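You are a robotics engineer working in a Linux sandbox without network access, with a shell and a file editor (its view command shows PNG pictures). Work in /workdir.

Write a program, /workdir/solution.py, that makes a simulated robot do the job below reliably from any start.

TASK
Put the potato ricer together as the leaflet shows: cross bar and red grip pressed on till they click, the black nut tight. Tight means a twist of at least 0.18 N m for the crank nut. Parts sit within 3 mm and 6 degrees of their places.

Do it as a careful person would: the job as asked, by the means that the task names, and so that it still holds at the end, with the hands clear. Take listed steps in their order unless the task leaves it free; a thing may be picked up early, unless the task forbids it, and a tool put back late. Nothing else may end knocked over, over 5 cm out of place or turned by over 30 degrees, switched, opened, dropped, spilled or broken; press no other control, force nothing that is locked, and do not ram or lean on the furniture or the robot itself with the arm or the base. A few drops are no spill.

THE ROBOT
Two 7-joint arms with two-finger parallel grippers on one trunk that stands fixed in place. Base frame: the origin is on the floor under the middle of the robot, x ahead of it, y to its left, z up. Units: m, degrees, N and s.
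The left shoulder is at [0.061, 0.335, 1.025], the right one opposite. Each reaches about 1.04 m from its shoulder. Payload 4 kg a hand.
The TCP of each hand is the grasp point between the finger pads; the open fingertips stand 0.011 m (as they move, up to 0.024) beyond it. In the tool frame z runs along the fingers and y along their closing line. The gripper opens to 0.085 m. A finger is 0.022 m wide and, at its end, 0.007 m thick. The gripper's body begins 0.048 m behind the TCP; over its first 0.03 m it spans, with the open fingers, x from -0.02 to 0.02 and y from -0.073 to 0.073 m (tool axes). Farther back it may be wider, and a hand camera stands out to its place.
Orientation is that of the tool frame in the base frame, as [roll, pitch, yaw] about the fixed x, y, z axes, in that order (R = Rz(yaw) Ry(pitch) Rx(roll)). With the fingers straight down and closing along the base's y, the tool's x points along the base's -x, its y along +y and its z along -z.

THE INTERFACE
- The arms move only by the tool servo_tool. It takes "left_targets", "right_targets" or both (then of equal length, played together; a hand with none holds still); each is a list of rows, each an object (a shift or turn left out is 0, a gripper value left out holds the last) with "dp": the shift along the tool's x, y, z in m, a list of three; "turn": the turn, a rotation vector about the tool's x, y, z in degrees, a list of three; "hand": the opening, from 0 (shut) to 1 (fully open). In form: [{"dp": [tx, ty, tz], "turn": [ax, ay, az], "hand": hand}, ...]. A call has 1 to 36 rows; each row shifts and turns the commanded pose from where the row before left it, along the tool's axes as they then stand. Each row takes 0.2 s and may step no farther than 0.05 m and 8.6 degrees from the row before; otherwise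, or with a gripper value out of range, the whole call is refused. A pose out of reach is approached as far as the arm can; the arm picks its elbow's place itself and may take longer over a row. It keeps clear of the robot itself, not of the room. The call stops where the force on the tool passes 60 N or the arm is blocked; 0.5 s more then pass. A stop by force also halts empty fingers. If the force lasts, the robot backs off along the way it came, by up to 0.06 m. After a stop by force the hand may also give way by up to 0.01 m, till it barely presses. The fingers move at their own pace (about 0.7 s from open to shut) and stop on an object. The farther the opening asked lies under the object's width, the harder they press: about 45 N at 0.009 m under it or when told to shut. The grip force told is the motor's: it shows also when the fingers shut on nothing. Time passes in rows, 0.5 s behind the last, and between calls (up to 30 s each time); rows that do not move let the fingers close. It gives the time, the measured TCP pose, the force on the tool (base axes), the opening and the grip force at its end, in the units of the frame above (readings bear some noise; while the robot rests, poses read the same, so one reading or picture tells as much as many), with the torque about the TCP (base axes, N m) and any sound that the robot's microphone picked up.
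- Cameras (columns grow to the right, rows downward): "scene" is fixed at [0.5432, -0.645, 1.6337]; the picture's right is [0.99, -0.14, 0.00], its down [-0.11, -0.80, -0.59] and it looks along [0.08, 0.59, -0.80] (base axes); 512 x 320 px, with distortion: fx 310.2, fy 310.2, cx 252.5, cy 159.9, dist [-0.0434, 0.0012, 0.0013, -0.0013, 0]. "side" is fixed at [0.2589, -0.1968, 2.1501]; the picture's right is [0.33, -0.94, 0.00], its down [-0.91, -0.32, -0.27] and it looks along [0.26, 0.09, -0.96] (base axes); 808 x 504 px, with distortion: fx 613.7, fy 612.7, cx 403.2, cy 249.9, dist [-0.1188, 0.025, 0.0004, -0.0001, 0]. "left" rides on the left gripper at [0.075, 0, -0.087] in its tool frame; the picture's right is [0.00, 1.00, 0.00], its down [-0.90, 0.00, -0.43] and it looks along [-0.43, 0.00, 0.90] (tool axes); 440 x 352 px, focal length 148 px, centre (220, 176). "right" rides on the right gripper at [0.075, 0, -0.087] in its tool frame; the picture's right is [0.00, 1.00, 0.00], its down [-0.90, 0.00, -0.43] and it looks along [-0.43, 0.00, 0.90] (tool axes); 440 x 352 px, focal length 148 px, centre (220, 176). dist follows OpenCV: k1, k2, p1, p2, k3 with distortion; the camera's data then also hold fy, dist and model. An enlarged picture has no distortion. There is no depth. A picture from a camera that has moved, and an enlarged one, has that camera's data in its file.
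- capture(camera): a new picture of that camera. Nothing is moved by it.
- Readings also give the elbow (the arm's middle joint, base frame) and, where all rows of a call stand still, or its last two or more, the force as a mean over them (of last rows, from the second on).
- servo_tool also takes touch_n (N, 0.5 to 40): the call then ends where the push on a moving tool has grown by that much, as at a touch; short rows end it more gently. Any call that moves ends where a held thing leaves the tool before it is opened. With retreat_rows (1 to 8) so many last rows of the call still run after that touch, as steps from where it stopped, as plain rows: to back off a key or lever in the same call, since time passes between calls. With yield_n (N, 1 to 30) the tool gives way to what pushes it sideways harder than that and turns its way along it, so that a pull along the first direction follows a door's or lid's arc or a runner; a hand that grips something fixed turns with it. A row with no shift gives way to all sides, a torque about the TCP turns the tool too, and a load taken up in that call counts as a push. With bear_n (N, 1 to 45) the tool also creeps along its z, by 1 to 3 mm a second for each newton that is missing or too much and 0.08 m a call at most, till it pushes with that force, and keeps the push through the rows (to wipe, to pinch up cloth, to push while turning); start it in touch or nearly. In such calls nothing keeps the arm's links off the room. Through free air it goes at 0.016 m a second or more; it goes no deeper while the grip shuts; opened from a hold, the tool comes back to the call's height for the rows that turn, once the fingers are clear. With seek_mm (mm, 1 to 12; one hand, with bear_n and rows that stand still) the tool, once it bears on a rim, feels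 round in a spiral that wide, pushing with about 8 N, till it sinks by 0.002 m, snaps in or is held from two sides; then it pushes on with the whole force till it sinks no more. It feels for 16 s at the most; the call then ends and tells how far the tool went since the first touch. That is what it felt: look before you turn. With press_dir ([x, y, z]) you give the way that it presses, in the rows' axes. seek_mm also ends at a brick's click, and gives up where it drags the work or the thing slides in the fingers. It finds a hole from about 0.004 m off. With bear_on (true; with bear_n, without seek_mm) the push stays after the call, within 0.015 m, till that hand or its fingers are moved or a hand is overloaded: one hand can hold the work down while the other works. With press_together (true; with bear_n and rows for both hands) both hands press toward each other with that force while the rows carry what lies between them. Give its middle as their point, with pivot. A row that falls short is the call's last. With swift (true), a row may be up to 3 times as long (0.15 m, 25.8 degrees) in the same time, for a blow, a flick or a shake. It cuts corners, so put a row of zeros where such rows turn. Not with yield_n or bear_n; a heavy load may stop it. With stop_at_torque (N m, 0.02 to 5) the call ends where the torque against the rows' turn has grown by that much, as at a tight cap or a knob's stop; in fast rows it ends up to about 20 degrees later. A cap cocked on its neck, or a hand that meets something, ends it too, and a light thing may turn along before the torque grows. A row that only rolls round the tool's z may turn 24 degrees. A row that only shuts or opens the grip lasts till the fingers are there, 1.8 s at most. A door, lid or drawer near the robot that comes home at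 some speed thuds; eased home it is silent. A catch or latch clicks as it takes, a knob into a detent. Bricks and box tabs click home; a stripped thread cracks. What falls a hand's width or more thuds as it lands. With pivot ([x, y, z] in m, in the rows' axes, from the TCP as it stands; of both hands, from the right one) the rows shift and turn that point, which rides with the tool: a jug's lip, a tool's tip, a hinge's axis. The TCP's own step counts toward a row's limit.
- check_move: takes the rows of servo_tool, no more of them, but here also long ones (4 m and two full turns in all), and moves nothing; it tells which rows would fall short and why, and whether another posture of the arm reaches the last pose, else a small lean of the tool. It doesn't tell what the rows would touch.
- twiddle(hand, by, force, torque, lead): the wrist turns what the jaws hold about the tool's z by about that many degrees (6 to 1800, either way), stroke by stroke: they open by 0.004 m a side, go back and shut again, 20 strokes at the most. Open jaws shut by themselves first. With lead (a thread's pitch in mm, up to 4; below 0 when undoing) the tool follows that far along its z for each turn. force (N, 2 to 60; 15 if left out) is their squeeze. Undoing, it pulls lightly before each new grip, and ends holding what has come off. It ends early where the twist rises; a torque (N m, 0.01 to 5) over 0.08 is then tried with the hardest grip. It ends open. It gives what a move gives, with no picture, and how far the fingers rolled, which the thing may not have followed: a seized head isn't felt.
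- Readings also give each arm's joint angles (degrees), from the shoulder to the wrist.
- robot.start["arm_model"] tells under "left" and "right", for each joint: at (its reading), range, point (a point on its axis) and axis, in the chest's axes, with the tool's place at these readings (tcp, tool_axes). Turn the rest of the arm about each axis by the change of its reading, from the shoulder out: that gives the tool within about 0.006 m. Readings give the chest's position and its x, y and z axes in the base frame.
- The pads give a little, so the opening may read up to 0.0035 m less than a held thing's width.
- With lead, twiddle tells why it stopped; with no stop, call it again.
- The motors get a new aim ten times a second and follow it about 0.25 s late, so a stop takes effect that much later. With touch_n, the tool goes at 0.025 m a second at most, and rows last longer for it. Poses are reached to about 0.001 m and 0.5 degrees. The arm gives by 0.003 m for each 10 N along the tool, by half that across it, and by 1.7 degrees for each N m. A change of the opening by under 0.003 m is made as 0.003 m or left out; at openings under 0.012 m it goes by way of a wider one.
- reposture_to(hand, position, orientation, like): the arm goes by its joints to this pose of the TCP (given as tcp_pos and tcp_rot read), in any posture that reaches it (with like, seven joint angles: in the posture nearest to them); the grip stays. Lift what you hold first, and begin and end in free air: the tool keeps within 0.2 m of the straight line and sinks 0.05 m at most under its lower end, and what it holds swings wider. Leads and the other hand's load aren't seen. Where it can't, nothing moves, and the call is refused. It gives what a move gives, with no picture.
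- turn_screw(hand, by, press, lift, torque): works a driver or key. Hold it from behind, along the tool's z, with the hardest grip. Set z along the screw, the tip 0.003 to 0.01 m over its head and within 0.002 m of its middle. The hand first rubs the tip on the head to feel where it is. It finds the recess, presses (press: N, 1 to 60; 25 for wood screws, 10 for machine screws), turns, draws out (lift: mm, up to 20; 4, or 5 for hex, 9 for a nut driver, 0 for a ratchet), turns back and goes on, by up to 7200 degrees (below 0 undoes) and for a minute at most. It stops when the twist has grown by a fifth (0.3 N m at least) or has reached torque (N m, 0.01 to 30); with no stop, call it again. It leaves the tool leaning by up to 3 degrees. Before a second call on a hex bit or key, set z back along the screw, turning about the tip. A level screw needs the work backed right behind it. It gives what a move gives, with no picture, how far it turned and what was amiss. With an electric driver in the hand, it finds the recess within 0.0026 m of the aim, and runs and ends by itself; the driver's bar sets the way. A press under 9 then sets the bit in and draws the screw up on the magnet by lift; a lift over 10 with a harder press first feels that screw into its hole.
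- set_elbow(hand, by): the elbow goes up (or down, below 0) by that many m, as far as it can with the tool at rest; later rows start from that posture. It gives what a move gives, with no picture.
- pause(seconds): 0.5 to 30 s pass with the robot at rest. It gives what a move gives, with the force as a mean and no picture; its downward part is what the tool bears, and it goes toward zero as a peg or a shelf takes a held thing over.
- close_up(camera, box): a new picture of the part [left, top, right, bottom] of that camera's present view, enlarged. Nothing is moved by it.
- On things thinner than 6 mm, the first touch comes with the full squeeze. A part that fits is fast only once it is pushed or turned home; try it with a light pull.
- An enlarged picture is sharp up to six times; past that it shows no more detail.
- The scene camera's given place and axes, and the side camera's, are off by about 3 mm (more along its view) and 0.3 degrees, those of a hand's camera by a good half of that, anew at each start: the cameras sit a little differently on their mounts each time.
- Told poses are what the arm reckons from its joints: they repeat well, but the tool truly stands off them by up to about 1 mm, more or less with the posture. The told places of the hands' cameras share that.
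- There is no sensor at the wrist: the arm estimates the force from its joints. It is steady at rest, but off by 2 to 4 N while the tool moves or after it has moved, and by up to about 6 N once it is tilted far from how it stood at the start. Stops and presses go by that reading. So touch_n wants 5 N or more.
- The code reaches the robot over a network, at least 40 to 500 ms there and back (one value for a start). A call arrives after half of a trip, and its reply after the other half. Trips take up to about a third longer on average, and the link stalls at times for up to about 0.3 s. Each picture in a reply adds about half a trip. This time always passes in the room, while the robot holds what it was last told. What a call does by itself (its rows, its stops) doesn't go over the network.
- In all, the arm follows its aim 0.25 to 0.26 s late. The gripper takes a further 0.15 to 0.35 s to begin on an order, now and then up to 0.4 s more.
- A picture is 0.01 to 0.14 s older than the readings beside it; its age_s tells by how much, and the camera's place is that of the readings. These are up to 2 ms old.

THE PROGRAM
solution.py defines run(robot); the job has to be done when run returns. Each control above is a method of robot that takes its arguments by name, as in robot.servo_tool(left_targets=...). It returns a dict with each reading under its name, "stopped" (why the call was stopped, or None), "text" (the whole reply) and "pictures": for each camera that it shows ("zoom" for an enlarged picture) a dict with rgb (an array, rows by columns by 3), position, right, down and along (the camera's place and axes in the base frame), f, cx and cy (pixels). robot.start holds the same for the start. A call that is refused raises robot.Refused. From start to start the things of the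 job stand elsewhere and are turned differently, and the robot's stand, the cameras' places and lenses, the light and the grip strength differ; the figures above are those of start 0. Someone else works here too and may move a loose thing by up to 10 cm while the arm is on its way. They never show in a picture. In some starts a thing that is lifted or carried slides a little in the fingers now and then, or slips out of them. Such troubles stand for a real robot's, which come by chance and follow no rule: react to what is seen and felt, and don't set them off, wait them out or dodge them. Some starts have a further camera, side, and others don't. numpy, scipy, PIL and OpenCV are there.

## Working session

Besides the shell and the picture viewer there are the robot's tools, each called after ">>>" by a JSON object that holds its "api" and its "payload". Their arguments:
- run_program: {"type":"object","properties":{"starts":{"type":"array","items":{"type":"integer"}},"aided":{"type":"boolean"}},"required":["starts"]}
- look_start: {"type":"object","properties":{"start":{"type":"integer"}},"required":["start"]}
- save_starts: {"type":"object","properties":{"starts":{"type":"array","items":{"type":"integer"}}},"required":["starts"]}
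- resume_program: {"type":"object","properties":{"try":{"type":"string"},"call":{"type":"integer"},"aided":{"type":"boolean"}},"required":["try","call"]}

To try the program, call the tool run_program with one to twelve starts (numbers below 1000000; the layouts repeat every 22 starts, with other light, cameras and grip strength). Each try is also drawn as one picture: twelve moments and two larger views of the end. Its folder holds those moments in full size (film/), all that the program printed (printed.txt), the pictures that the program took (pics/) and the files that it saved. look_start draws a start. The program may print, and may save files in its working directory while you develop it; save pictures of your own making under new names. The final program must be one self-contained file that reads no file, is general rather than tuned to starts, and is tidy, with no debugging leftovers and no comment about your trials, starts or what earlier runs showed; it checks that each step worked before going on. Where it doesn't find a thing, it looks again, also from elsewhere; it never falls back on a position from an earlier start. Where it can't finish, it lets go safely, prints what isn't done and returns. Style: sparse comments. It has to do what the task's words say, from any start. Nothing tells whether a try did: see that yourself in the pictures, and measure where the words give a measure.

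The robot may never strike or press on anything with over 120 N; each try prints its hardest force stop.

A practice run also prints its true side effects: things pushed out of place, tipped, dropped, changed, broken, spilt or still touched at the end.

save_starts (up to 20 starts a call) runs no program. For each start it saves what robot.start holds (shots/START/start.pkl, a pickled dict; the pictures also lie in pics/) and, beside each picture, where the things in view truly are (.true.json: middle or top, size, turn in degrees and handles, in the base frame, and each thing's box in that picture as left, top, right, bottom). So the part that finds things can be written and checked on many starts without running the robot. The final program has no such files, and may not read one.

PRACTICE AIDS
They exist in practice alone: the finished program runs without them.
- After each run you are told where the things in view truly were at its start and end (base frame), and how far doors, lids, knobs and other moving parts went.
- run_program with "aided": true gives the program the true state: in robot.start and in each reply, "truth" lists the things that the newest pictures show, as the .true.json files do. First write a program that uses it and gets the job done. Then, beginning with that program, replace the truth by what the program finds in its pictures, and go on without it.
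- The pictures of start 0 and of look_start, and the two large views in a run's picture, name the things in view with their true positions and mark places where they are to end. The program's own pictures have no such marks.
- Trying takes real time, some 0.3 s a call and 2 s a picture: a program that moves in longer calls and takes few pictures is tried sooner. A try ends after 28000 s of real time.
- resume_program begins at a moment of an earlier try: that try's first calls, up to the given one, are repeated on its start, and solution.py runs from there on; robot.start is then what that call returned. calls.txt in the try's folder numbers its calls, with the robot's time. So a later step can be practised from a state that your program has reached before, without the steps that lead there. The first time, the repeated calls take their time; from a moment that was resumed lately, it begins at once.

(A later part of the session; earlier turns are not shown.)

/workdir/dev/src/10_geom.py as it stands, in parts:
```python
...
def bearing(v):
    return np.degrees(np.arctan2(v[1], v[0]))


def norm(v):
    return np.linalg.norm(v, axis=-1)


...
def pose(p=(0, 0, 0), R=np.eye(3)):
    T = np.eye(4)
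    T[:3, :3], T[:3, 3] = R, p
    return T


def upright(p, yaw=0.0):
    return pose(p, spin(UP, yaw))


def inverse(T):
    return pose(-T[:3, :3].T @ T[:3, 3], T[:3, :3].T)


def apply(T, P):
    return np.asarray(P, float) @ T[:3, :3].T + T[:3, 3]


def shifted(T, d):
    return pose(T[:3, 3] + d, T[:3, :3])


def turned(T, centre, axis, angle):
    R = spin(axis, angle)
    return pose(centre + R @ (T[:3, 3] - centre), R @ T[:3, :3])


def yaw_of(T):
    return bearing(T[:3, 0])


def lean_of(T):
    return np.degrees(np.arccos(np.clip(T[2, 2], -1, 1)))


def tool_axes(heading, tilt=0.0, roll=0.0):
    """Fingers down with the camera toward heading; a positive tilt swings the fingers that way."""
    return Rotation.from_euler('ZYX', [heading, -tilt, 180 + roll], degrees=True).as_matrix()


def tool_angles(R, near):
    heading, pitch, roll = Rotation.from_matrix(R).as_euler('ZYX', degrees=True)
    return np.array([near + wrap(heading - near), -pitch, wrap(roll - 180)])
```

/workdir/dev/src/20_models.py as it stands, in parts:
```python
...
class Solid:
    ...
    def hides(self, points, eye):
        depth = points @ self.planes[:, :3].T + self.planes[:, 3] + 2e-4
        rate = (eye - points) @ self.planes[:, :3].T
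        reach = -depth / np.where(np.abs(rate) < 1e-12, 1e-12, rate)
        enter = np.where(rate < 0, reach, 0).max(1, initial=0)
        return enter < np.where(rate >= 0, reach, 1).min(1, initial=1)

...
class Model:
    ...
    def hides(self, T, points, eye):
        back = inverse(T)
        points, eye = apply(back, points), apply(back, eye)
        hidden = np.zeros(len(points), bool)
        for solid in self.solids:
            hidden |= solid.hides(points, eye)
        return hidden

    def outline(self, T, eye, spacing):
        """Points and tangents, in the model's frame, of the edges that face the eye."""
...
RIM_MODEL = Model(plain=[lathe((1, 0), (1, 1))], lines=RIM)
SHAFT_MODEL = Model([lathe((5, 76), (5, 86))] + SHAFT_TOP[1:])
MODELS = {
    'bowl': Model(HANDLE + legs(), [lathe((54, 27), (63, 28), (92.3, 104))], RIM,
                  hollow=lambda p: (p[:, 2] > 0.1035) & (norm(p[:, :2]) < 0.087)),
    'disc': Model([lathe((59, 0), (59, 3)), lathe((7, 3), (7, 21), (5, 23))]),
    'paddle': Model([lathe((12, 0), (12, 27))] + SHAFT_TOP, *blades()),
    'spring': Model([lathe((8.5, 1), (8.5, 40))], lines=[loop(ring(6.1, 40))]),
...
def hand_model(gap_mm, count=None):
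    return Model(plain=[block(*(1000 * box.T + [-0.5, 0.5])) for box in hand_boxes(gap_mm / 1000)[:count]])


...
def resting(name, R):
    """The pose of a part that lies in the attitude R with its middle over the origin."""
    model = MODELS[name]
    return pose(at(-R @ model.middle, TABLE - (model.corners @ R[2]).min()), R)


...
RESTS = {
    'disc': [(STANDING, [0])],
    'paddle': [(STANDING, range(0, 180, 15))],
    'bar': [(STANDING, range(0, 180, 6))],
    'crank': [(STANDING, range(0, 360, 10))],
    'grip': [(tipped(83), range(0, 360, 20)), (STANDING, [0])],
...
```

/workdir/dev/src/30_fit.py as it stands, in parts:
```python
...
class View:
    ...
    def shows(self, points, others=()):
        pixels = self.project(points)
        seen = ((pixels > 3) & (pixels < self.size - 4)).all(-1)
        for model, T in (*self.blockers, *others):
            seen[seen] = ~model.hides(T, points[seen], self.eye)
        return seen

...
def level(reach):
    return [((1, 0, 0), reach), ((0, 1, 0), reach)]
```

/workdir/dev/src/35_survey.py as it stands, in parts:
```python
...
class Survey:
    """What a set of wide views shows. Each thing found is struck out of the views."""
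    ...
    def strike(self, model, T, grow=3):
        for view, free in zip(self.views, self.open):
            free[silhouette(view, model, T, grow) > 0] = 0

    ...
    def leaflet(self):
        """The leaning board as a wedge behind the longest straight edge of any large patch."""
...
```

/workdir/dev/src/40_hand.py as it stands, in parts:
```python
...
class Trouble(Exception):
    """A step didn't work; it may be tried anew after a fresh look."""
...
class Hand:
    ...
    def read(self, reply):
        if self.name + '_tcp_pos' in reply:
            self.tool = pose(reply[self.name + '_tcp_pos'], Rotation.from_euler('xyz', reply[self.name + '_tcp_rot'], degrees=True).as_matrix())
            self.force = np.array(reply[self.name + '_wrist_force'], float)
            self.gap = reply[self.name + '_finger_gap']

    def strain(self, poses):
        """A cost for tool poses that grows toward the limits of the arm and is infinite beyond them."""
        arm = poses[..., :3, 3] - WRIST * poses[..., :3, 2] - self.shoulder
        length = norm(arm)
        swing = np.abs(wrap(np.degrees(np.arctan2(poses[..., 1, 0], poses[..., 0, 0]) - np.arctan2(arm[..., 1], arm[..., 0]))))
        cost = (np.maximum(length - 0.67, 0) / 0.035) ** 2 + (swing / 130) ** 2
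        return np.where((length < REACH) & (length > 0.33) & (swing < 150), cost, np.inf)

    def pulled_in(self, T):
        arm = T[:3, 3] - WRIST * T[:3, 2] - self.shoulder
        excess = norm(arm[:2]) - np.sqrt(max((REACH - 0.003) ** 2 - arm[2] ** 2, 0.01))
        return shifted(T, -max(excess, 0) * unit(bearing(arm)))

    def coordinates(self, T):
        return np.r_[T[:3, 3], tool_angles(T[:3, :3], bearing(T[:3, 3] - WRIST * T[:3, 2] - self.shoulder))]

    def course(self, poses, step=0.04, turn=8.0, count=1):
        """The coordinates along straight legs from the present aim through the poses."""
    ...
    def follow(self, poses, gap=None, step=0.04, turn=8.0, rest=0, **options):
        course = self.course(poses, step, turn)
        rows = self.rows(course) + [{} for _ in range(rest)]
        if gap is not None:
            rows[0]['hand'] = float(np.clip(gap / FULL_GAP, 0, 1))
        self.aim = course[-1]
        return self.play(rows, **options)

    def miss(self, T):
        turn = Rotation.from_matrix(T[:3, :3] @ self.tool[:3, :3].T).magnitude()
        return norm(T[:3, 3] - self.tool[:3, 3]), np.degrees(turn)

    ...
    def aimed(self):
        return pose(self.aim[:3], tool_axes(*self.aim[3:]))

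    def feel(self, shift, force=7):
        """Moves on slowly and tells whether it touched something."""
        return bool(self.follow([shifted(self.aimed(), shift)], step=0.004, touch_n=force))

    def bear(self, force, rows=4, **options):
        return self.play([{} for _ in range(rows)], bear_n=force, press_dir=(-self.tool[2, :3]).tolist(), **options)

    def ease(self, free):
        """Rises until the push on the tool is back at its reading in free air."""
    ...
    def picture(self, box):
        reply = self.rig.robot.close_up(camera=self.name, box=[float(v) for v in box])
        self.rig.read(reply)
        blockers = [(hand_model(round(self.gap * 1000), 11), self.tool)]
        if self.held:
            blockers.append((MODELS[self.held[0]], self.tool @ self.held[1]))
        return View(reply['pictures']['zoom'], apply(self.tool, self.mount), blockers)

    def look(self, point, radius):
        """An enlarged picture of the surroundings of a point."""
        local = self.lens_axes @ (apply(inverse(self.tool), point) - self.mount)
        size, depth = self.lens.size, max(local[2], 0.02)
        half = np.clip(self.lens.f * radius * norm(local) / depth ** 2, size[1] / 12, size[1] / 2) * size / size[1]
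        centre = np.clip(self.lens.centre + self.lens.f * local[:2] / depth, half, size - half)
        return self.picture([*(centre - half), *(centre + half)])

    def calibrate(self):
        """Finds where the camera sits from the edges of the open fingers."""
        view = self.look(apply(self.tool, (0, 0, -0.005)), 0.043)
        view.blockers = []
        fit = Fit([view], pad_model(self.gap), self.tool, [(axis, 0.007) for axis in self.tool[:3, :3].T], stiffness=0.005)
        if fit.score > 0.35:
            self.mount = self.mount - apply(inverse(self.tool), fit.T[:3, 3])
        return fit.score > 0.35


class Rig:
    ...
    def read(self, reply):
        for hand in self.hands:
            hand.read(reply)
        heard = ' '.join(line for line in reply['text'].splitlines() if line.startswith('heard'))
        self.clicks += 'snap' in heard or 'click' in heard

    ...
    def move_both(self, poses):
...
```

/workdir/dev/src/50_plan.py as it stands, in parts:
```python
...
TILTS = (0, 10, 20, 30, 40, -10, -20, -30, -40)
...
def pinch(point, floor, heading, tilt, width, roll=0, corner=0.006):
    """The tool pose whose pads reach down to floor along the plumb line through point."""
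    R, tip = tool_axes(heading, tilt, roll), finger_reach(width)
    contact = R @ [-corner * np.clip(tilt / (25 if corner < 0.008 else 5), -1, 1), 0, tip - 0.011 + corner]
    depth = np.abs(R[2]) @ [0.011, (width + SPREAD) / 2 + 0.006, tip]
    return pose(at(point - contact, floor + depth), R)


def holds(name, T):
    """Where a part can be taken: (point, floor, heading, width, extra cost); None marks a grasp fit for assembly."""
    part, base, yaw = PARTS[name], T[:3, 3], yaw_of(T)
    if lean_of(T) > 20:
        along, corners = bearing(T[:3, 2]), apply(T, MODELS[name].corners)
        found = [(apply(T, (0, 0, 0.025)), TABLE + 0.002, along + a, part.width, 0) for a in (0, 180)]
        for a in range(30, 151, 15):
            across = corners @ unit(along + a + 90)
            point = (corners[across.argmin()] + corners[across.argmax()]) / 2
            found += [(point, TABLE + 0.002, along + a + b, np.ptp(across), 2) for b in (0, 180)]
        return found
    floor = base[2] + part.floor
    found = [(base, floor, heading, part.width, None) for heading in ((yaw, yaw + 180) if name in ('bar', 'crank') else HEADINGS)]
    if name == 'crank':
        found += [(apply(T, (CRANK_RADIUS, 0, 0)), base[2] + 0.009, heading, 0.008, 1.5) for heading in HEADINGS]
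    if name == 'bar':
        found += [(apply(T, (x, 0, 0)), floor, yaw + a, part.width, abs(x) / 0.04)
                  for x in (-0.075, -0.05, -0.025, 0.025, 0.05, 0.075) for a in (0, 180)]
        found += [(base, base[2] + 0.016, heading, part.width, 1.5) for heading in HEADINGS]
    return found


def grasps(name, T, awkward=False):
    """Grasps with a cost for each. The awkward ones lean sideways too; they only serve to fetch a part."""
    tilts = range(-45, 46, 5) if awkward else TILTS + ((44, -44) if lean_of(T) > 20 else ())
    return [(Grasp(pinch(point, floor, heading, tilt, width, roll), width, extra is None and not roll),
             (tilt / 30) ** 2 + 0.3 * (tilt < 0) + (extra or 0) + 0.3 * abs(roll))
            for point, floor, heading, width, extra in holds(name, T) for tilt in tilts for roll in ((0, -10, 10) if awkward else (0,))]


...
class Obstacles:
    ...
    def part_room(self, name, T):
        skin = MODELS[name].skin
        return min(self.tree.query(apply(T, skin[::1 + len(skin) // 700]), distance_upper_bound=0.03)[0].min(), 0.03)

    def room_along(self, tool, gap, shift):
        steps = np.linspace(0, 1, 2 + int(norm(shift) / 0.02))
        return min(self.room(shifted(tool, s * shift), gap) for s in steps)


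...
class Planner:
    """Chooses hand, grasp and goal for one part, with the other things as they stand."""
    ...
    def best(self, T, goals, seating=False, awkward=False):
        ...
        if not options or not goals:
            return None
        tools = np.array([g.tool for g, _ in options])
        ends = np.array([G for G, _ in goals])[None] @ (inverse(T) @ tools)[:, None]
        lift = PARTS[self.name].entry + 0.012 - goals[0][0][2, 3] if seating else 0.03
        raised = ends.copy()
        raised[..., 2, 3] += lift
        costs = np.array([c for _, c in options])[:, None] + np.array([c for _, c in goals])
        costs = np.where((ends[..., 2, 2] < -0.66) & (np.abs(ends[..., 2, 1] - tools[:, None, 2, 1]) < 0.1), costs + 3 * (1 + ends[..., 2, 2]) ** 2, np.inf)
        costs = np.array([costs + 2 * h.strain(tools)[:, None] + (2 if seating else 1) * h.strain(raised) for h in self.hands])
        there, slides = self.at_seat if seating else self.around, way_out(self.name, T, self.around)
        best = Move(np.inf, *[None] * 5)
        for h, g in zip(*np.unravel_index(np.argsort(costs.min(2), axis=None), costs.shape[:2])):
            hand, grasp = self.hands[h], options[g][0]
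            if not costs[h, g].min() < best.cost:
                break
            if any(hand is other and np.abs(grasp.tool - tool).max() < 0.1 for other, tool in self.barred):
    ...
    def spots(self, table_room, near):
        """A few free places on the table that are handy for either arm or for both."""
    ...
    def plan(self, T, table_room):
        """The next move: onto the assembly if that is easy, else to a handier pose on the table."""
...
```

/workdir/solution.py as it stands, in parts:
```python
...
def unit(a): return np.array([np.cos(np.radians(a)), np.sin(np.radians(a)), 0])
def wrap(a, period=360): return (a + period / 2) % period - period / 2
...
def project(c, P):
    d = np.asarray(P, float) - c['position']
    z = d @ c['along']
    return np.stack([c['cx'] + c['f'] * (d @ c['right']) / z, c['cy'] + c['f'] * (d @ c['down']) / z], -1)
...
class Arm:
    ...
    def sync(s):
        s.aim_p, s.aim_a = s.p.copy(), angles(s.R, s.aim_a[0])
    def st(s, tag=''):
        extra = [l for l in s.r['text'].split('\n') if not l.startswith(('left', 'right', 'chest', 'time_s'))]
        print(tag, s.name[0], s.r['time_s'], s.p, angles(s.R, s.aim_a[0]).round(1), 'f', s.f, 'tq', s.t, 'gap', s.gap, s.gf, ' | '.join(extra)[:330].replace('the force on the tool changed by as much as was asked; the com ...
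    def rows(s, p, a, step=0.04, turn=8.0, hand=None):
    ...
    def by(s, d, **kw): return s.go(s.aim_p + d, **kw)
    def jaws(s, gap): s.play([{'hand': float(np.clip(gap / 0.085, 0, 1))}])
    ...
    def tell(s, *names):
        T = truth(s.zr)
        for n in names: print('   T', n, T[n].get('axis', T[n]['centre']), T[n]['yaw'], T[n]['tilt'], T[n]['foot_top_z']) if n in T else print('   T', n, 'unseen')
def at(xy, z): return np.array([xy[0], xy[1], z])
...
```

```bash
cd /workdir/dev; python - <<'E'
p='src/50_plan.py'; s=open(p).read()
s=s.replace("tilts = range(-45, 46, 5) if awkward else TILTS + ((44, -44) if lean_of(T) > 20 else ())","tilts = range(-45, 66, 5) if awkward else TILTS + ((45, 52) if lean_of(T) > 20 else ())")
s=s.replace("(ends[..., 2, 2] < -0.66)","(ends[..., 2, 2] < (-0.4 if awkward else -0.6))")
s=s.replace("for a in range(30, 151, 15):","for a in range(15, 166, 15):")
open(p,'w').write(s)
E
python t6.py 0 4 5 6 7 16 18
```

```text
 0 |di r10:1 |pa r10:0 |sp r10:0 |ba l10:8s> r10:1 |cr l20:2 |nu r10:0 |gr l40:9> l10:0 3s
 4 |di r10:1 |pa r10:0 |sp r10:0 |ba r20:1 |cr l10:0 |nu r10:0 |gr r65:27> l-30:8> l-0:0 3s
 5 |di r-0:0 |pa r10:0 |sp r10:0 |ba l20:1 |cr l20:1 |nu r40:4 |gr l-30:8> r-0:0 0s
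 6 |di r10:0 |pa r10:0 |sp r20:0 |ba l-0:8s> l10:1 |cr l10:0 |nu l10:0 |gr l30:17> r-30:8> l-0:0 3s
 7 |di r-0:0 |pa r10:0 |sp r10:0 |ba l-0:1 |cr l10:1 |nu r30:1 |gr l-0:12> l-30:7> l-0:0 2s
16 |di r-0:0 |pa r10:0 |sp r-0:0 |ba l10:9s> l20:1 |cr l10:1 |nu l50:10> r-0:0 |gr l-30:12> l10:0 3s
18 |di l10:1 |pa r20:1 |sp r20:0 |ba r40:6 |cr l10:1 |nu r20:0 |gr l-30:7> l-0:0 0s
```

```bash
cd /workdir/dev; cat > src/60_job.py <<'E'

# ---------------------------------------------------------------- the job

NAMES = {'disc': 'sieve disc', 'paddle': 'paddle', 'spring': 'spring', 'bar': 'cross bar', 'crank': 'crank arm',
         'nut': 'nut', 'grip': 'red grip'}
LOOKOUTS = ((0.72, 0.36), (0.55, 0.10), (0.58, 0.56), (0.74, 0.14))
FEET = (30, 150, 270)
TWIST = 0.26


class Job:
    def __init__(self, robot):
        self.rig = Rig(robot)
        self.hands = self.rig.hands
        self.places, self.fitted, self.leaflet, self.table_room = {}, [], None, None
        self.barred, self.mistaken = [], []

    # ------------------------------------------------------------ looking

    def things(self, *without):
        held = [hand.held[0] for hand in self.hands if hand.held]
        found = [(MODELS[name], T) for name, T in self.places.items() if name not in (*without, *held)]
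        return found + ([self.leaflet] if self.leaflet else [])

    def beside(self, hand):
        other = self.rig.other(hand)
        return [(hand_model(5 * round(other.gap * 200)), other.tool)]

    def wide_views(self, hand):
        width, height = hand.lens.size
        return [hand.picture([x * width, 0.057 * height, (x + 0.568) * width, 0.625 * height]) for x in (0.216, 0.216 * (1 + hand.side))]

    def begin(self):
        for hand in self.hands:
            if not hand.can([hand.home]):
                hand.aim[3] += 360 * hand.side
            if hand.gap < 0.084:
                hand.jaws(FULL_GAP)
        waiting = self.hands
        for forward in (0.15, 0.08, 0.2):
            self.rig.move_both([shifted(hand.home, (forward, 0, 0)) for hand in self.hands])
            waiting = [hand for hand in waiting if not hand.calibrate()]
            if not waiting:
                break
        self.rig.move_both([hand.home for hand in self.hands])

    def park(self, hand):
        if hand.miss(hand.home)[0] > 0.01 or hand.miss(hand.home)[1] > 5:
            self.travel(hand, hand.home)

    def survey(self, wanted=None):
        """Finds the bowl and the loose parts, from more and more places until the wanted ones have shown."""
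        views = []
        for hand in self.hands:
            self.park(hand)
        for hand in self.hands:
            views += self.wide_views(hand)
        for lookout, hand in itertools.chain(itertools.product(LOOKOUTS, self.hands), [(None, None)]):
            found = self.interpret(views)
            missing = [name for name in ('bowl', *(wanted or ())) if name not in found]
            if not missing:
                return
            if hand is None:
                raise Trouble(f'the {NAMES.get(missing[0], missing[0])} is nowhere to be seen')
            self.travel(hand, pose((lookout[0], lookout[1] * hand.side, 1.08), tool_axes(0, 22)))
            views += self.wide_views(hand)
            self.park(hand)

    def interpret(self, views):
        survey = Survey(views)
        bowl = survey.bowl()
        if bowl is None:
            return []
        known = self.places.get('bowl')
        if known is None or norm(bowl[:3, 3] - known[:3, 3]) > 0.005 or abs(wrap(yaw_of(bowl) - yaw_of(known))) > 3:
            self.bowl_is_at(bowl)
        found = ['bowl', *self.fitted]
        for name in found:
            survey.strike(MODELS[name], self.places[name])
        self.leaflet, self.table_room = survey.leaflet() or self.leaflet, survey.inside
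        if self.leaflet:
            survey.strike(*self.leaflet)
        for name in RESTS:
            if name not in found and all(not hand.held or hand.held[0] != name for hand in self.hands):
                quality, T = survey.part(name, [p for n, p in self.mistaken if n == name])
                self.places.pop(name, None)
                if quality > 0.3:
                    self.places[name] = T
                    survey.strike(MODELS[name], T)
                    found.append(name)
        return found

    def bowl_is_at(self, T):
        for name in self.fitted:
            self.places[name] = T @ inverse(self.places['bowl']) @ self.places[name]
        self.places['bowl'] = T

    def vantage(self, hand, tool, model, T, others):
        """A pose level with tool from which the camera sees a thing well and nearly from above."""
        obstacles, middle = self.obstacles(hand), apply(T, model.middle)
        blockers = [(hand_model(round(hand.gap * 1000), 11), np.eye(4))] + ([(MODELS[hand.held[0]], hand.held[1])] if hand.held else [])
        ahead, over, options = unit(yaw_of(tool)), at(middle - apply(tool, hand.mount), 0), []
        shifts = [over + x * ahead + y * np.cross(UP, ahead) for x in (-0.05, -0.025, 0, 0.025, 0.05) for y in (0, -0.035, 0.035)]
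        for shift in shifts + [0 * over, 0.5 * over]:
            there = shifted(tool, shift)
            eye = apply(there, hand.mount)
            points = apply(T, model.outline(T, eye, 0.02 if model.radius > 0.04 else 0.008)[0])
            local = (points - eye) @ (hand.lens_axes @ there[:3, :3].T).T
            hidden = np.abs(local[:, :2]).max(1) > 1.1 * local[:, 2]
            for other, place in [(m, there @ G) for m, G in blockers] + others:
                hidden |= other.hides(place, points, eye)
            slant = norm((eye - middle)[:2]) / (eye - middle)[2]
            options.append((6 * hidden.mean() + 3 * slant ** 2 + 3 * norm(shift) + 0.3 * float(hand.strain(there)), there))
        for cost, there in sorted(options, key=lambda o: o[0]):
            if cost < np.inf and self.room(hand, obstacles, there) > 0.008:
                return there
        return tool

    def inspect(self, hand, name, focus):
        """The pose of a loose part from close by."""
        model, T, others = MODELS[name], self.places[name], self.things(name)
        middle = apply(T, model.middle)
        views = [hand.look(middle, model.radius + 0.012)]
        guesses = [T] + [turned(T, middle, UP, 180)] * (name == 'crank' or lean_of(T) > 20)
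        turns = bool(PARTS[name].period) or lean_of(T) > 20
        fit = max((Fit(views, model, G, level(0.012), [(UP, 15)] * turns, others) for G in guesses), key=lambda f: f.score)
        if fit.score > 0.2 and model.radius > 0.04:
            views.append(hand.look(apply(fit.T @ inverse(T), focus), 0.03))
            fit = Fit(views, model, fit.T, level(0.002), [(UP, 2)] * turns, others)
        if fit.score < 0.22:
            raise Trouble(f'the {NAMES[name]} is not where it was')
        return fit.T

    def track_bowl(self, hand):
        """Looks at the bowl and tells how far it has moved."""
        T = self.places['bowl']
        view = hand.look(apply(T, (0, 0, 0.1)), 0.11)
        others = [(MODELS[name], self.places[name]) for name in self.fitted] + self.beside(hand)
        fit = Fit([view], MODELS['bowl'], T, level(0.012), [(UP, 5)], others, pivot=T[:3, 3])
        found = fit.T
        if fit.score < 0.3:
            found = Survey([hand.picture([0, 0, *hand.lens.size])]).bowl()
            if found is None:
                raise Trouble('the bowl is not where it was')
        self.bowl_is_at(found)
        return norm(found[:3, 3] - T[:3, 3]), view

    def target(self, name):
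        """The model and the name of what a part goes onto."""
        under = {'disc': 'bowl', 'paddle': 'disc', 'grip': 'crank'}.get(name, 'paddle')
        return {'bowl': RIM_MODEL, 'paddle': SHAFT_MODEL}.get(under, MODELS[under]), under

    def sight(self, hand, name, tool):
        """Takes the hand to where it sees the place of a part, and measures that place."""
        model, under = self.target(name)
        for _ in range(3):
            others = [(MODELS[n], self.places[n]) for n in self.fitted if n != under]
            before = self.places['bowl']
            seen = PIN_MODEL if name == 'grip' else model
            self.travel(hand, self.vantage(hand, tool, seen, self.places[under], others))
            moved, view = self.track_bowl(hand)
            if moved < 0.015:
                break
            tool = shifted(tool, self.places['bowl'][:3, 3] - before[:3, 3])
        others = [(MODELS[n], self.places[n]) for n in self.fitted if n != under]
        if name == 'crank':
            self.places[under] = Fit([view], MODELS[under], self.places[under], level(0.002), [(UP, 90)], others).T
        if name == 'grip':
            self.places[under] = self.crank_from(view)
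        if under != 'bowl':
            T = self.places[under]
            focus = {'grip': (CRANK_RADIUS, 0, 0.02), 'paddle': (0, 0, 0.015)}.get(name, (0, 0, 0.1))
            views = [hand.look(apply(T, focus), 0.02)] + [view] * (under != 'paddle')
            fit = Fit(views, model, T, level(0.003), [(UP, 3)] * (under != 'disc'), others)
            if fit.score < 0.15:
                raise Trouble(f'the {NAMES[under]} is not in its place')
            self.places[under] = fit.T

    def crank_from(self, view):
        T = self.places['crank']
        others = [(MODELS['nut'], self.places['nut'])] * ('nut' in self.fitted)
        fits = [Fit([view], MODELS['crank'], turned(T, T[:3, 3], UP, a), level(0.002), [(UP, 16)], others, T[:3, 3], 0) for a in range(0, 360, 30)]
        return max(fits, key=lambda f: f.score * min(1, f.seen / 0.5)).T

    def held_pose(self, hand, G):
        """Where the held part shows in the tool frame, searched from G."""
        model, T = MODELS[hand.held[0]], hand.tool @ G
        pads = apply(hand.tool, (0, 0, 0.015))
        view = hand.look((apply(T, model.middle) + pads) / 2, min(model.radius + 0.008, 0.06))
        view.blockers.pop()
        x, y, z = hand.tool[:3, :3].T
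        fit = Fit([view], model, T, [(x, 0.005), (y, 0.0008), (z, 0.006)], [(y, 10)], pivot=pads, stiffness=0.05)
        return inverse(hand.tool) @ fit.T, fit.score

    # ------------------------------------------------------------ moving

    def obstacles(self, hand):
        return Obstacles(self.things() + self.beside(hand))

    def room(self, hand, obstacles, tool, gap=0.0):
        room = obstacles.room(tool, max(gap, hand.gap))
        if hand.held:
            name, T = hand.held[0], tool @ hand.held[1]
            room = min(room, obstacles.part_room(name, T), apply(T, MODELS[name].corners)[:, 2].min() - TABLE)
        return room

    def travel(self, hand, goal, gap=None, within=0.002):
        """Goes to a pose by the lowest route that is clear, and above all loose parts if it is long."""
        obstacles, here = self.obstacles(hand), hand.aimed()
        ends = [self.room(hand, obstacles, T, gap or 0) for T in (here, goal)]
        tops = [apply(T, MODELS[n].corners)[:, 2].max() for n, T in self.places.items()
                if n not in ('bowl', *self.fitted) and not (hand.held and hand.held[0] == n)]
        hang = (here[2, 3] - apply(here @ hand.held[1], MODELS[hand.held[0]].corners)[:, 2].min()) if hand.held else 0
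        far = norm((goal - here)[:2, 3]) > 0.13
        lowest = max(tops + [TABLE]) + max(hang, 0.028) + 0.012 if far else 0
        routes = [[goal]] if min(here[2, 3], goal[2, 3]) >= lowest else []
        for height in np.arange(max(lowest, min(here[2, 3], goal[2, 3])), 1.2, 0.025):
            up, over = (hand.pulled_in(shifted(T, UP * max(height - T[2, 3], 0))) for T in (here, goal))
            half = (hand.coordinates(up) + hand.coordinates(over)) / 2
            routes.append([up, hand.pulled_in(pose(half[:3], tool_axes(*half[3:]))), over, goal])
        best = (-np.inf, None)
        for route in routes:
            spare = np.inf
            for point in hand.course(route, 0.015, 8)[1:]:
                T = pose(point[:3], tool_axes(*point[3:]))
                need = min(0.02, *(room - 0.002 + 0.15 * norm((T - end)[:2, 3]) for room, end in zip(ends, (here, goal))))
                spare = min(spare, self.room(hand, obstacles, T, gap or 0) - need, 0.734 - norm(T[:3, 3] - WRIST * T[:3, 2] - hand.shoulder))
                if spare < best[0]:
                    break
            if spare > best[0]:
                best = (spare, route)
            if spare >= 0:
                break
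        if best[0] < -0.012:
            raise Trouble(f'the {hand.name} hand has no free way')
        hand.move(*best[1], gap=gap, within=within)

    def let_go(self, hand, name, T):
        """Opens the fingers and lifts them clear of the part that now stands at T."""
        hand.held, self.places[name] = None, T
        hand.jaws(hand.gap + 0.013)
        self.withdraw(hand, name)

    def withdraw(self, hand, name):
        tops = [apply(self.places[n], MODELS[n].corners)[:, 2].max() for n in (self.fitted if name in self.fitted else [name])]
        here, obstacles = hand.aimed(), self.obstacles(hand)
        height = max(max(tops) + 0.04 - here[2, 3], 0.01)
        ways = [UP * height, here[:3, 2] * height / here[2, 2]]
        way = max(ways, key=lambda w: min(obstacles.room_along(shifted(here, w / 3), hand.gap, w * 2 / 3), 0.004)
                  - float(hand.strain(shifted(here, w)) == np.inf))
        hand.move(shifted(here, way), within=0.005)

    # ------------------------------------------------------------ the steps

    def seat(self, name, yaw):
        """The pose of a part on the assembly, with a yaw as near to the given one as it may have."""
        under = self.places[self.target(name)[1]]
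        if name in ('bar', 'crank'):
            yaw += wrap(yaw_of(self.places['bowl' if name == 'bar' else 'paddle']) - yaw, 180)
        return upright(at(apply(under, (CRANK_RADIUS * (name == 'grip'), 0, 0)), PARTS[name].seat), yaw)

    def seats(self, name):
        if name == 'paddle':
            handy = bearing(self.places['bowl'][:3, 3] - self.hands[0].shoulder)
            return [(self.seat(name, handy + a), (wrap(a, 180) / 40) ** 2) for a in HEADINGS]
        if name in ('bar', 'crank'):
            first = yaw_of(self.seat(name, 0))
            return [(self.seat(name, first + a), 0) for a in (0, 180)]
        return [(self.seat(name, a), 0) for a in HEADINGS]

    def planner(self, name):
        return Planner(self.hands, name, self.things(name), self.seats(name), self.barred)

    def reach_for(self, name):
        """Plans a move, and looks at the part from close by until the plan suits what it sees."""
        for _ in range(8):
            T = self.places[name]
            move, final = self.planner(name).plan(T, self.table_room)
            hand, tool, gap = move.hand, move.grasp.tool, move.grasp.width + SPREAD
            self.park(self.rig.other(hand))
            above, end = shifted(tool, move.approach), move.goal @ inverse(T) @ tool
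            if not hand.can([above, tool, above, shifted(end, UP * (PARTS[name].entry + 0.01 - PARTS[name].seat if final else 0.03)), end]):
                self.barred.append((hand, tool))
                continue
            hand.gap, was = gap, hand.gap
            lookout = self.vantage(hand, above, MODELS[name], T, self.things(name))
            hand.gap = was
            self.travel(hand, lookout, gap)
            seen = self.places[name] = self.inspect(hand, name, tool[:3, 3])
            tool = seen @ inverse(T) @ tool
            if (abs(wrap(yaw_of(seen) - yaw_of(T))) < 25 and hand.strain(tool) < np.inf
                    and Obstacles(self.things(name)).room_along(tool, gap, move.approach) > 0.002):
                return move._replace(grasp=move.grasp._replace(tool=tool)), final
        raise Trouble(f'no hand can get at the {NAMES[name]}')

    def take(self, name, move):
        hand, (tool, width, exact), T = move.hand, move.grasp, self.places[name]
        self.travel(hand, shifted(tool, move.approach), within=0.001)
        if hand.feel(-move.approach, 10) and hand.miss(tool)[0] > 0.004:
            hand.move(shifted(tool, move.approach))
            raise Trouble(f'the fingers touched something above the {NAMES[name]}')
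        hand.move(tool, within=0.001)
        hand.jaws(0)
        if not min(width, PARTS[name].width) - 0.0045 < hand.gap < width + 0.004:
            hand.jaws(width + SPREAD)
            hand.move(shifted(tool, move.approach))
            raise Trouble(f'the fingers missed the {NAMES[name]}')
        G = inverse(hand.tool) @ T
        G[1, 3] = (inverse(tool) @ T)[1, 3]
        hand.held = (name, G)
        self.shown = self.held_pose(hand, G)[0]
        if norm(move.slide):
            hand.move(shifted(hand.aimed(), 0.002 * UP))
            if hand.feel(move.slide, 9):
                raise Trouble(f'the {NAMES[name]} is caught')
        hand.move(shifted(hand.aimed(), 0.025 * UP), within=0.005)

    def follow_slide(self, hand):
        """Takes account of how the held part has slid in the fingers."""
        name, G = hand.held
        shown, score = self.held_pose(hand, self.shown)
        slide = shown @ inverse(self.shown)
        if norm(apply(slide @ G, MODELS[name].corners) - apply(G, MODELS[name].corners)).max() > 0.0015:
            hand.held, self.shown = (name, slide @ G), shown

    def set_down(self, hand, goal):
        name = hand.held[0]
        self.travel(hand, shifted(goal @ inverse(hand.held[1]), 0.02 * UP))
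        self.follow_slide(hand)
        hand.move(shifted(goal @ inverse(hand.held[1]), 0.008 * UP))
        hand.feel(-0.018 * UP, 6)
        self.let_go(hand, name, goal)

    def insert(self, hand, goal):
        name, part = hand.held[0], PARTS[hand.held[0]]
        rise = part.entry - part.seat

        def height():
            return (hand.tool @ hand.held[1])[2, 3] - part.seat

        for attempt in range(3):
            lift = max(rise + 0.012, 0.858 - part.seat)
            self.sight(hand, name, shifted(goal @ inverse(hand.held[1]), lift * UP))
            goal = self.seat(name, yaw_of(goal))
            self.follow_slide(hand)
            tool = goal @ inverse(hand.held[1])
            hand.move(shifted(tool, lift * UP), shifted(tool, (rise + 0.004) * UP), within=0.0005)
            free = hand.force
            hand.feel(-(rise + 0.009) * UP)
            for _ in range(4):
                before = height()
                if before < 0.0028:
                    break
                hand.bear(10, seek_mm=3)
                hand.ease(free)
                if height() > 0.0028:
                    hand.feel(-(height() + 0.005) * UP, 9)
                if height() > before - 0.0015:
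                    break
            if height() < 0.0028:
                return shifted(goal, at((hand.tool - tool)[:3, 3], 0)), free
            hand.move(shifted(hand.aimed(), (lift - height()) * UP), within=0.004)
        raise Trouble(f'the {NAMES[name]} does not go on')

    def press_home(self, hand, name, clicks):
        """Presses on the top of the bar's hub or of the grip with the fingertips until it clicks."""
        T, gap = self.places[name], 0.015 if name == 'bar' else 0.0
        heading, tilt, _ = hand.aim[3:]
        tool = pinch(T[:3, 3], apply(T, MODELS[name].corners)[:, 2].max(), heading, np.clip(tilt, -30, 30), gap, corner=0.009)
        for forces in ((22, 32, 40, 45), (45, 45)):
            if self.rig.clicks > clicks:
                return
            hand.move(shifted(tool, 0.033 * UP))
            hand.jaws(gap)
            hand.move(shifted(tool, 0.006 * UP), within=0.0007)
            free = hand.force
            hand.feel(-0.012 * UP)
            for force in forces:
                if self.rig.clicks == clicks:
                    hand.bear(force, 6)
            hand.ease(free)
            hand.move(shifted(tool, 0.033 * UP), within=0.004)
        if self.rig.clicks == clicks:
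            raise Trouble(f'the {NAMES[name]} does not click')

    def put_on(self, name):
        for _ in range(5):
            move, final = self.reach_for(name)
            hand = move.hand
            self.take(name, move)
            if final:
                clicks = self.rig.clicks
                T, free = self.insert(hand, move.goal)
                hand.bear(18 if name in ('bar', 'grip') else 8)
                hand.ease(free)
                self.fitted.append(name)
                self.let_go(hand, name, T)
                if name in ('bar', 'grip'):
                    self.press_home(hand, name, clicks)
                return
            self.set_down(hand, move.goal)
        raise Trouble(f'the {NAMES[name]} cannot be brought into a handy pose')

    # ------------------------------------------------------------ the nut

    def on_nut(self, heading, tilt):
        return pinch(self.places['nut'][:3, 3], TIGHT_NUT + 0.0025, heading, tilt, PARTS['nut'].width)

    def post(self, direction):
        """The pose in which shut fingers stand in the way of the crank's pin."""
        return pinch(self.places['nut'][:3, 3] + 0.066 * unit(direction), PARTS['crank'].seat + 0.0105, direction + 180, 62, 0, corner=0.009)

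    def sweep(self, hand, obstacles):
        """The tilt and the range of headings in which a hand turns the nut best, with a merit."""
        best = (-np.inf, 0, 0, 0)
        facing = bearing(self.places['nut'][:3, 3] - hand.shoulder)
        for tilt in (0, 7, 14, 21, 28, 35):
            run = []
            for heading in facing + np.arange(-130, 131, 10):
                tool = self.on_nut(heading, tilt)
                fine = hand.strain(shifted(tool, 0.01 * UP)) < 3 and obstacles.room(tool, 0.045) > 0.012
                run = run + [heading] if fine else []
                if run:
                    best = max(best, (min(run[-1] - run[0], 200) - tilt, tilt, run[0], run[-1]))
        return best

    def around_nut(self, *extra):
        axis = self.places['nut'][:2, 3]
        return Obstacles(self.things('crank') + list(extra), lambda p: (norm(p[:, :2] - axis) > 0.05) & (p[:, 2] > 0.85))

    def turning_pair(self):
        """The hand that turns the nut, and the direction in which the other one stops the crank."""
        options, around = [], Obstacles(self.things('crank'))
        for hand in self.hands:
            other = self.rig.other(hand)
            for offset in (-15, 0, 15, 30, 45, 60):
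                direction = bearing(other.shoulder - self.places['nut'][:3, 3]) - offset * other.side
                tool = self.post(direction)
                if abs(wrap(direction - yaw_of(self.places['crank']))) > 30 and other.strain(tool) < 3 and around.room(tool, 0) > 0.008:
                    merit = self.sweep(hand, self.around_nut((hand_model(0), tool)))[0]
                    options.append((merit - 0.3 * abs(offset - 25), hand, direction))
        merit, hand, direction = max(options, key=lambda o: o[0], default=(-np.inf, None, None))
        if merit < -20:
            raise Trouble('the hands cannot both get at the crank')
        return hand, direction

    def over_nut(self, hand):
        """Measures the nut and the crank with a hand's own camera."""
        _, tilt, low, high = self.sweep(hand, self.around_nut(*self.beside(hand)))
        tool = shifted(self.on_nut((low + high) / 2, tilt), 0.045 * UP)
        self.travel(hand, self.vantage(hand, hand.pulled_in(tool), MODELS['nut'], self.places['nut'], []), 0.045)
        _, view = self.track_bowl(hand)
        self.crank_is_at(self.crank_from(view))
        T = self.places['nut']
        fit = Fit([hand.look(apply(T, (0, 0, 0.015)), 0.025)], MODELS['nut'], T, level(0.003))
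        if fit.score < 0.2:
            raise Trouble('the nut is not on its stud')
        self.places['nut'] = fit.T

    def crank_is_at(self, T):
        if 'grip' in self.fitted:
            self.places['grip'] = T @ inverse(self.places['crank']) @ self.places['grip']
        self.places['crank'] = T

    def down_to_nut(self, hand, heading, tilt):
        self.travel(hand, hand.pulled_in(shifted(self.on_nut(heading, tilt), 0.035 * UP)), 0.045)
        hand.move(shifted(self.on_nut(heading, tilt), 0.022 * UP), within=0.001)
        if hand.feel(-0.022 * UP, 10) and hand.miss(self.on_nut(heading, tilt))[0] > 0.004:
            raise Trouble('the fingers touched something above the nut')

    def swing(self, hand, heading, tilt, **options):
        count = 1 + int(abs(heading - hand.aim[3]) / (23.9 if options.get('swift') else 7.9))
        poses = [self.on_nut(h, tilt) for h in np.linspace(hand.aim[3], heading, count + 1)[1:]]
        return hand.follow(poses, turn=24.5 if options.get('swift') else 8.5, **options)

    def grasp_nut(self, hand):
        hand.jaws(0)
        if not 0.024 < hand.gap < 0.033:
            hand.jaws(0.045)
            raise Trouble('the fingers missed the nut')

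    def tighten(self):
        hand, direction = self.turning_pair()
        stop = self.rig.other(hand)
        self.park(stop)
        self.over_nut(hand)
        self.travel(hand, hand.pulled_in(shifted(hand.aimed(), 0.03 * UP)))
        hand, direction = self.turning_pair()
        post, back = self.post(direction), 0.05 * unit(direction) + 0.03 * UP
        _, tilt, low, high = self.sweep(hand, self.around_nut((hand_model(0), post)))
        self.down_to_nut(hand, (low + high) / 2, tilt)
        self.travel(stop, shifted(post, back), 0)
        stop.move(post, within=0.001)
        while not hand.can([self.on_nut(h, tilt) for h in np.linspace(hand.aim[3], high, 5)]) and high > hand.aim[3] + 10:
            high -= 10
        while not hand.can([self.on_nut(h, tilt) for h in np.linspace(hand.aim[3], low, 5)]) and low < hand.aim[3] - 10:
            low += 10
        tangent, total, twist, peak = unit(direction - 80), 0, 0, 0
        while twist < TWIST and total < 3600:
            self.swing(hand, high, tilt, swift=True)
            hand.move(self.on_nut(high, tilt), within=0.001)
            free = stop.force
            self.grasp_nut(hand)
            while hand.aim[3] > low + 1 and twist < TWIST:
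                step = min(hand.aim[3] - low, 70 if peak < 0.08 else np.clip((TWIST + 0.02 - twist) / 0.004, 12, 50))
                self.swing(hand, hand.aim[3] - step, tilt, rest=3)
                total, twist = total + step, (stop.force - free) @ tangent * CRANK_RADIUS
                peak = max(peak, twist)
            hand.jaws(0.042)
        stop.move(shifted(post, back))
        self.withdraw(hand, 'nut')
        self.crank_is_at(upright(self.places['crank'][:3, 3], direction + 10))
        self.places['nut'][2, 3] = TIGHT_NUT
        self.park(stop)
        if peak < 0.2:
            raise Trouble('the nut does not get tight')

    def turn_crank(self, yaws, within):
        """Turns the crank by its tight nut to the nearest of the yaws."""
        hand = max(self.hands, key=lambda h: self.sweep(h, self.around_nut())[0] - 100 * norm((h.tool - self.places['nut'])[:3, 3]))
        self.park(self.rig.other(hand))
        for _ in range(6):
            self.over_nut(hand)
            angle = min((wrap(yaw - yaw_of(self.places['crank'])) for yaw in yaws), key=abs)
            if abs(angle) < within:
                return
            _, tilt, low, high = self.sweep(hand, self.around_nut(*self.beside(hand)))
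            angle = np.clip(angle, low - high, high - low)
            self.down_to_nut(hand, (low + high - angle) / 2, tilt)
            self.grasp_nut(hand)
            self.swing(hand, hand.aim[3] + angle, tilt)
            hand.jaws(0.042)
            self.crank_is_at(turned(self.places['crank'], self.places['crank'][:3, 3], UP, angle))
            self.withdraw(hand, 'nut')
        raise Trouble('the crank does not turn to its place')

    def crank_over_foot(self):
        """Pressing on the crank's pin tips the bowl unless the pin is above a foot."""
        yaws = [yaw_of(self.places['bowl']) + foot for foot in FEET]
        self.turn_crank([yaw for yaw in yaws if abs(wrap(yaw - 180)) < 125], 12)

    # ------------------------------------------------------------ the whole

    def make_safe(self):
        """Puts down what is held and takes the hands out of the way."""
        for hand in self.hands:
            hand.sync()
            if hand.held:
                name = hand.held[0]
                T = hand.tool @ hand.held[1]
                spot = self.planner(name).spots(self.table_room, T[:3, 3])[0]
                self.set_down(hand, resting(name, T[:3, :3]) + pose(spot) - np.eye(4))
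            self.park(hand)

    def steps(self):
        steps = [(f'put on the {NAMES[name]}', name, functools.partial(self.put_on, name)) for name in PARTS]
        steps[-1:-1] = [('tighten the nut', None, self.tighten), ('turn the crank over a foot', None, self.crank_over_foot)]
        return steps + [('turn the crank away from the handle', None, lambda: self.turn_crank([yaw_of(self.places['bowl'])], 3))]

    def attempt(self, name, action):
        for attempt in range(6):
            try:
                if attempt:
                    self.make_safe()
                if attempt or 'bowl' not in self.places or name and name not in self.places:
                    self.survey([name] if name else [])
                return action()
            except Trouble as trouble:
                print(f'Trying again: {trouble}.')
                last = trouble
        raise last

    def run(self):
        self.begin()
        steps = self.steps()
        try:
            while steps:
                self.attempt(*steps[0][1:])
                steps.pop(0)
        except Trouble as trouble:
            print(f"Gave up, since {trouble}. Not done: {', '.join(step[0] for step in steps)}.")
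        self.make_safe()
        if not steps:
            print('The potato ricer is put together.')


def run(robot):
    Job(robot).run()
E
sed -i "s/^SHAFT_MODEL = /PIN_MODEL = Model([lathe((4, 6), (4, 27), (3, 28), x=72)])\nSHAFT_MODEL = /" src/20_models.py
cat > debug.py <<'E'


# ======== debug wrapper (not in the final program)
import time as _time, pickle as _pickle, sys as _sys, traceback as _tb
np.set_printoptions(precision=4, suppress=True, linewidth=200)
_D = dict(t=0, truth={}, n=0, calls=0, fits=[], depth=0)
def _log(*a): print(f"[{_D['t']:.0f}|{_D['calls']}]", *a)
def _tp(n):
    t = _D['truth'].get({'crank': 'arm'}.get(n, n))
    if not t: return None
    c = np.array(t['centre']); y = t['yaw']
    if n == 'bowl': c = c + 0.0497 * unit(y) + 0.009 * unit(y + 90)
    return c, y, t['tilt'], t['foot_top_z']
def _err(n, T):
    t = _tp(n)
    if not t: return ''
    m = T[:3, 3] if n == 'bowl' else apply(T, MODELS[n].middle)
    return f"err {((m - t[0]) * 1000).round(1)[:2 if n == 'bowl' else 3]} yaw {wrap(yaw_of(T) - t[1]):.1f} tilt {lean_of(T):.1f}/{t[2]} z {t[3]}"
_read = Rig.read
def _r(self, reply):
    _read(self, reply); _D['t'] = reply.get('time_s', _D['t']); _D['calls'] += 1
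    for t in reply.get('truth') or []: _D['truth'][t['name'].split()[-1]] = t
    extra = [l for l in reply['text'].splitlines() if l.startswith(('heard', 'the left tool went', 'the right tool went'))]
    if reply['stopped'] and 'as much as was asked' not in reply['stopped']: extra.append(reply['stopped'][:110])
    if extra: _log('   *', ' | '.join(extra))
Rig.read = _r
_finit = Fit.__init__
def _f(self, views, model, T, *a, **k):
    _finit(self, views, model, T, *a, **k); _D['fits'].append(self)
Fit.__init__ = _f
def _shot(tag, fit):
    ims = []
    for v in fit.views:
        im = np.ascontiguousarray(v.rgb[..., ::-1]).copy()
        P = apply(fit.T, fit.model.outline(fit.T, v.eye, 5 / v.f)[0]); P = P[v.shows(P, fit.others)]
        for u in v.project(P): cv2.circle(im, (int(round(u[0])), int(round(u[1]))), 0, (0, 255, 0), -1)
        cv2.putText(im, f"{_D['t']:.0f} {tag} {fit.score:.2f}", (3, 340), 0, 0.5, (0, 0, 255), 1); ims.append(im)
    _D['n'] += 1
    cv2.imwrite(f"dbg_{_D['n']:03d}_{tag}.jpg", np.hstack(ims[:2]))
    _pickle.dump(dict(views=[dict(rgb=v.rgb, position=v.eye, right=v.axes[0], down=v.axes[1], along=v.axes[2], f=v.f, cx=v.centre[0] + .5, cy=v.centre[1] + .5) for v in fit.views[:2]],
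                      T=fit.T, start=fit.start, score=fit.score, truth=dict(_D['truth']), hands=[(h.tool, h.gap, h.held) for h in _D['job'].hands], places=dict(_D['job'].places), fitted=list(_D['job'].fitted)), open(f"dbg_{_D['n']:03d}_{tag}.pkl", 'wb'))
def _wrap(cls, name, after=None, before=None):
    if not hasattr(cls, name): return
    f = getattr(cls, name)
    def g(self, *a, **k):
        n0 = len(_D['fits'])
        if before: before(self, *a, **k)
        try: r = f(self, *a, **k)
        except Trouble:
            if len(_D['fits']) > n0 and name in ('inspect', 'sight', 'over_nut', 'track_bowl', 'verify'): _shot('FAIL' + name, _D['fits'][-1]); _log('fail', name, round(_D['fits'][-1].score, 2))
            raise
        if after: after(self, r, _D['fits'][n0:], *a, **k)
        return r
    setattr(cls, name, g)
def _ang(T): return tool_angles(T[:3, :3], 0).round()
def _a_insp(s, r, F, hand, name, *a):
    f = next((f for f in F if f.T is r), F[-1]); _shot('insp_' + name, f); _log('  inspect', name, [round(f.score, 2) for f in F], f'seen {f.seen:.2f}', _err(name, r))
def _a_bowl(s, r, F, hand):
    _log(f'  bowl moved {r[0] * 1000:.1f} score {F[0].score:.2f}', _err('bowl', s.places['bowl']))
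    if F[0].score < .35: _shot('bowl', F[0])
def _a_sight(s, r, F, hand, name, *a):
    u = s.target(name)[1]; _shot('sight_' + name, F[-1]); _log('  sight', u, f'{F[-1].score:.2f} seen {F[-1].seen:.2f} d', ((F[-1].T - F[-1].start)[:2, 3] * 1000).round(1), _err(u, s.places[u]))
def _a_held(s, r, F, hand, G):
    n = hand.held[0]; _shot('held_' + n, F[-1]); D = r[0] @ inverse(hand.held[1]); m = apply(hand.held[1], MODELS[n].middle)
    _log('  held', n, f'{r[1]:.2f} gap {hand.gap} d', ((apply(D, m) - m) * 1000).round(1), f'rot {np.degrees(np.arcsin(D[0, 2])):.1f} | nominal', _err(n, hand.tool @ hand.held[1]))
def _a_plan(s, r, F, T, *a):
    m = r[0]; _log('plan', s.name, m.hand.name, f'cost {m.cost:.1f}', 'FINAL' if r[1] else 'stage', m.grasp.tool[:3, 3].round(3), _ang(m.grasp.tool), '->', m.goal[:3, 3].round(3), _ang(m.goal @ inverse(T) @ m.grasp.tool), 'slide', m.slide[:2].round(2))
def _a_feel(s, r, F, shift, force=7):
    if s.held or r: _log(f'   feel {r} f', s.force.round(1), f'h {((s.tool @ s.held[1])[2, 3] - PARTS[s.held[0]].seat) * 1000:.1f}' if s.held else s.tool[:3, 3])
def _a_bear(s, r, F, force, *a, **k):
    _log(f'   bear {force} {k} f', s.force.round(1), f'h {((s.tool @ s.held[1])[2, 3] - PARTS[s.held[0]].seat) * 1000:.1f}' if s.held else s.tool[:3, 3])
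def _a_move(s, r, F, *poses, gap=None, within=0.002):
    if within < 0.0008: _log('   aligned', ((s.tool - poses[-1])[:3, 3] * 1000).round(2), f'{s.miss(poses[-1])[1]:.2f}deg')
def _a_interp(s, r, F, views):
    _log('survey', len(views), {n: (s.places[n][:2, 3].round(3).tolist(), round(yaw_of(s.places[n])), round(lean_of(s.places[n]))) for n in r if n not in s.fitted})
def _a_swing(s, r, F, hand, heading, tilt, **k):
    if k.get('rest'): _log(f'   swing {heading:.0f} t{tilt} post', s.rig.other(hand).force.round(1), 'tq', round(hand.torque[2], 2) if hasattr(hand, 'torque') else '', 'gap', hand.gap)
def _a_nut(s, r, F, hand):
    _shot('nut', F[-1]); _log('  nut', hand.name, f'{F[-1].score:.2f}', _err('nut', s.places['nut']), 'crank', round(yaw_of(s.places['crank']), 1), _err('crank', s.places['crank']))
_wrap(Job, 'inspect', _a_insp); _wrap(Job, 'track_bowl', _a_bowl); _wrap(Job, 'sight', _a_sight); _wrap(Job, 'held_pose', _a_held)
_wrap(Planner, 'plan', _a_plan); _wrap(Hand, 'feel', _a_feel); _wrap(Hand, 'bear', _a_bear); _wrap(Hand, 'move', _a_move)
_wrap(Job, 'interpret', _a_interp); _wrap(Job, 'swing', _a_swing); _wrap(Job, 'over_nut', _a_nut)
_wrap(Job, 'turning_pair', lambda s, r, F: _log('pair', r[0].name, round(r[1])))
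_wrap(Hand, 'calibrate', lambda s, r, F: _log('calib', s.name, round(F[0].score, 2), (s.mount * 1000).round(1)))
_wrap(Hand, 'can', lambda s, r, F, *a: r or _log('   cannot', s.name, a[0][-1][:3, 3], _ang(a[0][-1])))
def run(robot):
    job = _D['job'] = Job(robot)
    if STOP_AFTER: job.steps = lambda f=job.steps: f()[:STOP_AFTER]
    try: job.run()
    except Exception: _tb.print_exc(file=_sys.stdout)
    _log('end; cpu', round(_time.process_time()))
E
cat > build.sh <<'E'
#!/bin/bash
# build.sh [final | N]  (N = stop after N steps, 0 = all)
cd /workdir
if [ "$1" = final ]; then cat dev/src/*.py > solution.py; else (cat dev/src/*.py dev/debug.py; echo "STOP_AFTER = ${1:-0}") > solution.py; fi
python -c "import ast;ast.parse(open('solution.py').read())" && wc -l solution.py
E
chmod +x build.sh; ./build.sh 0
```

```text
1695 solution.py
```

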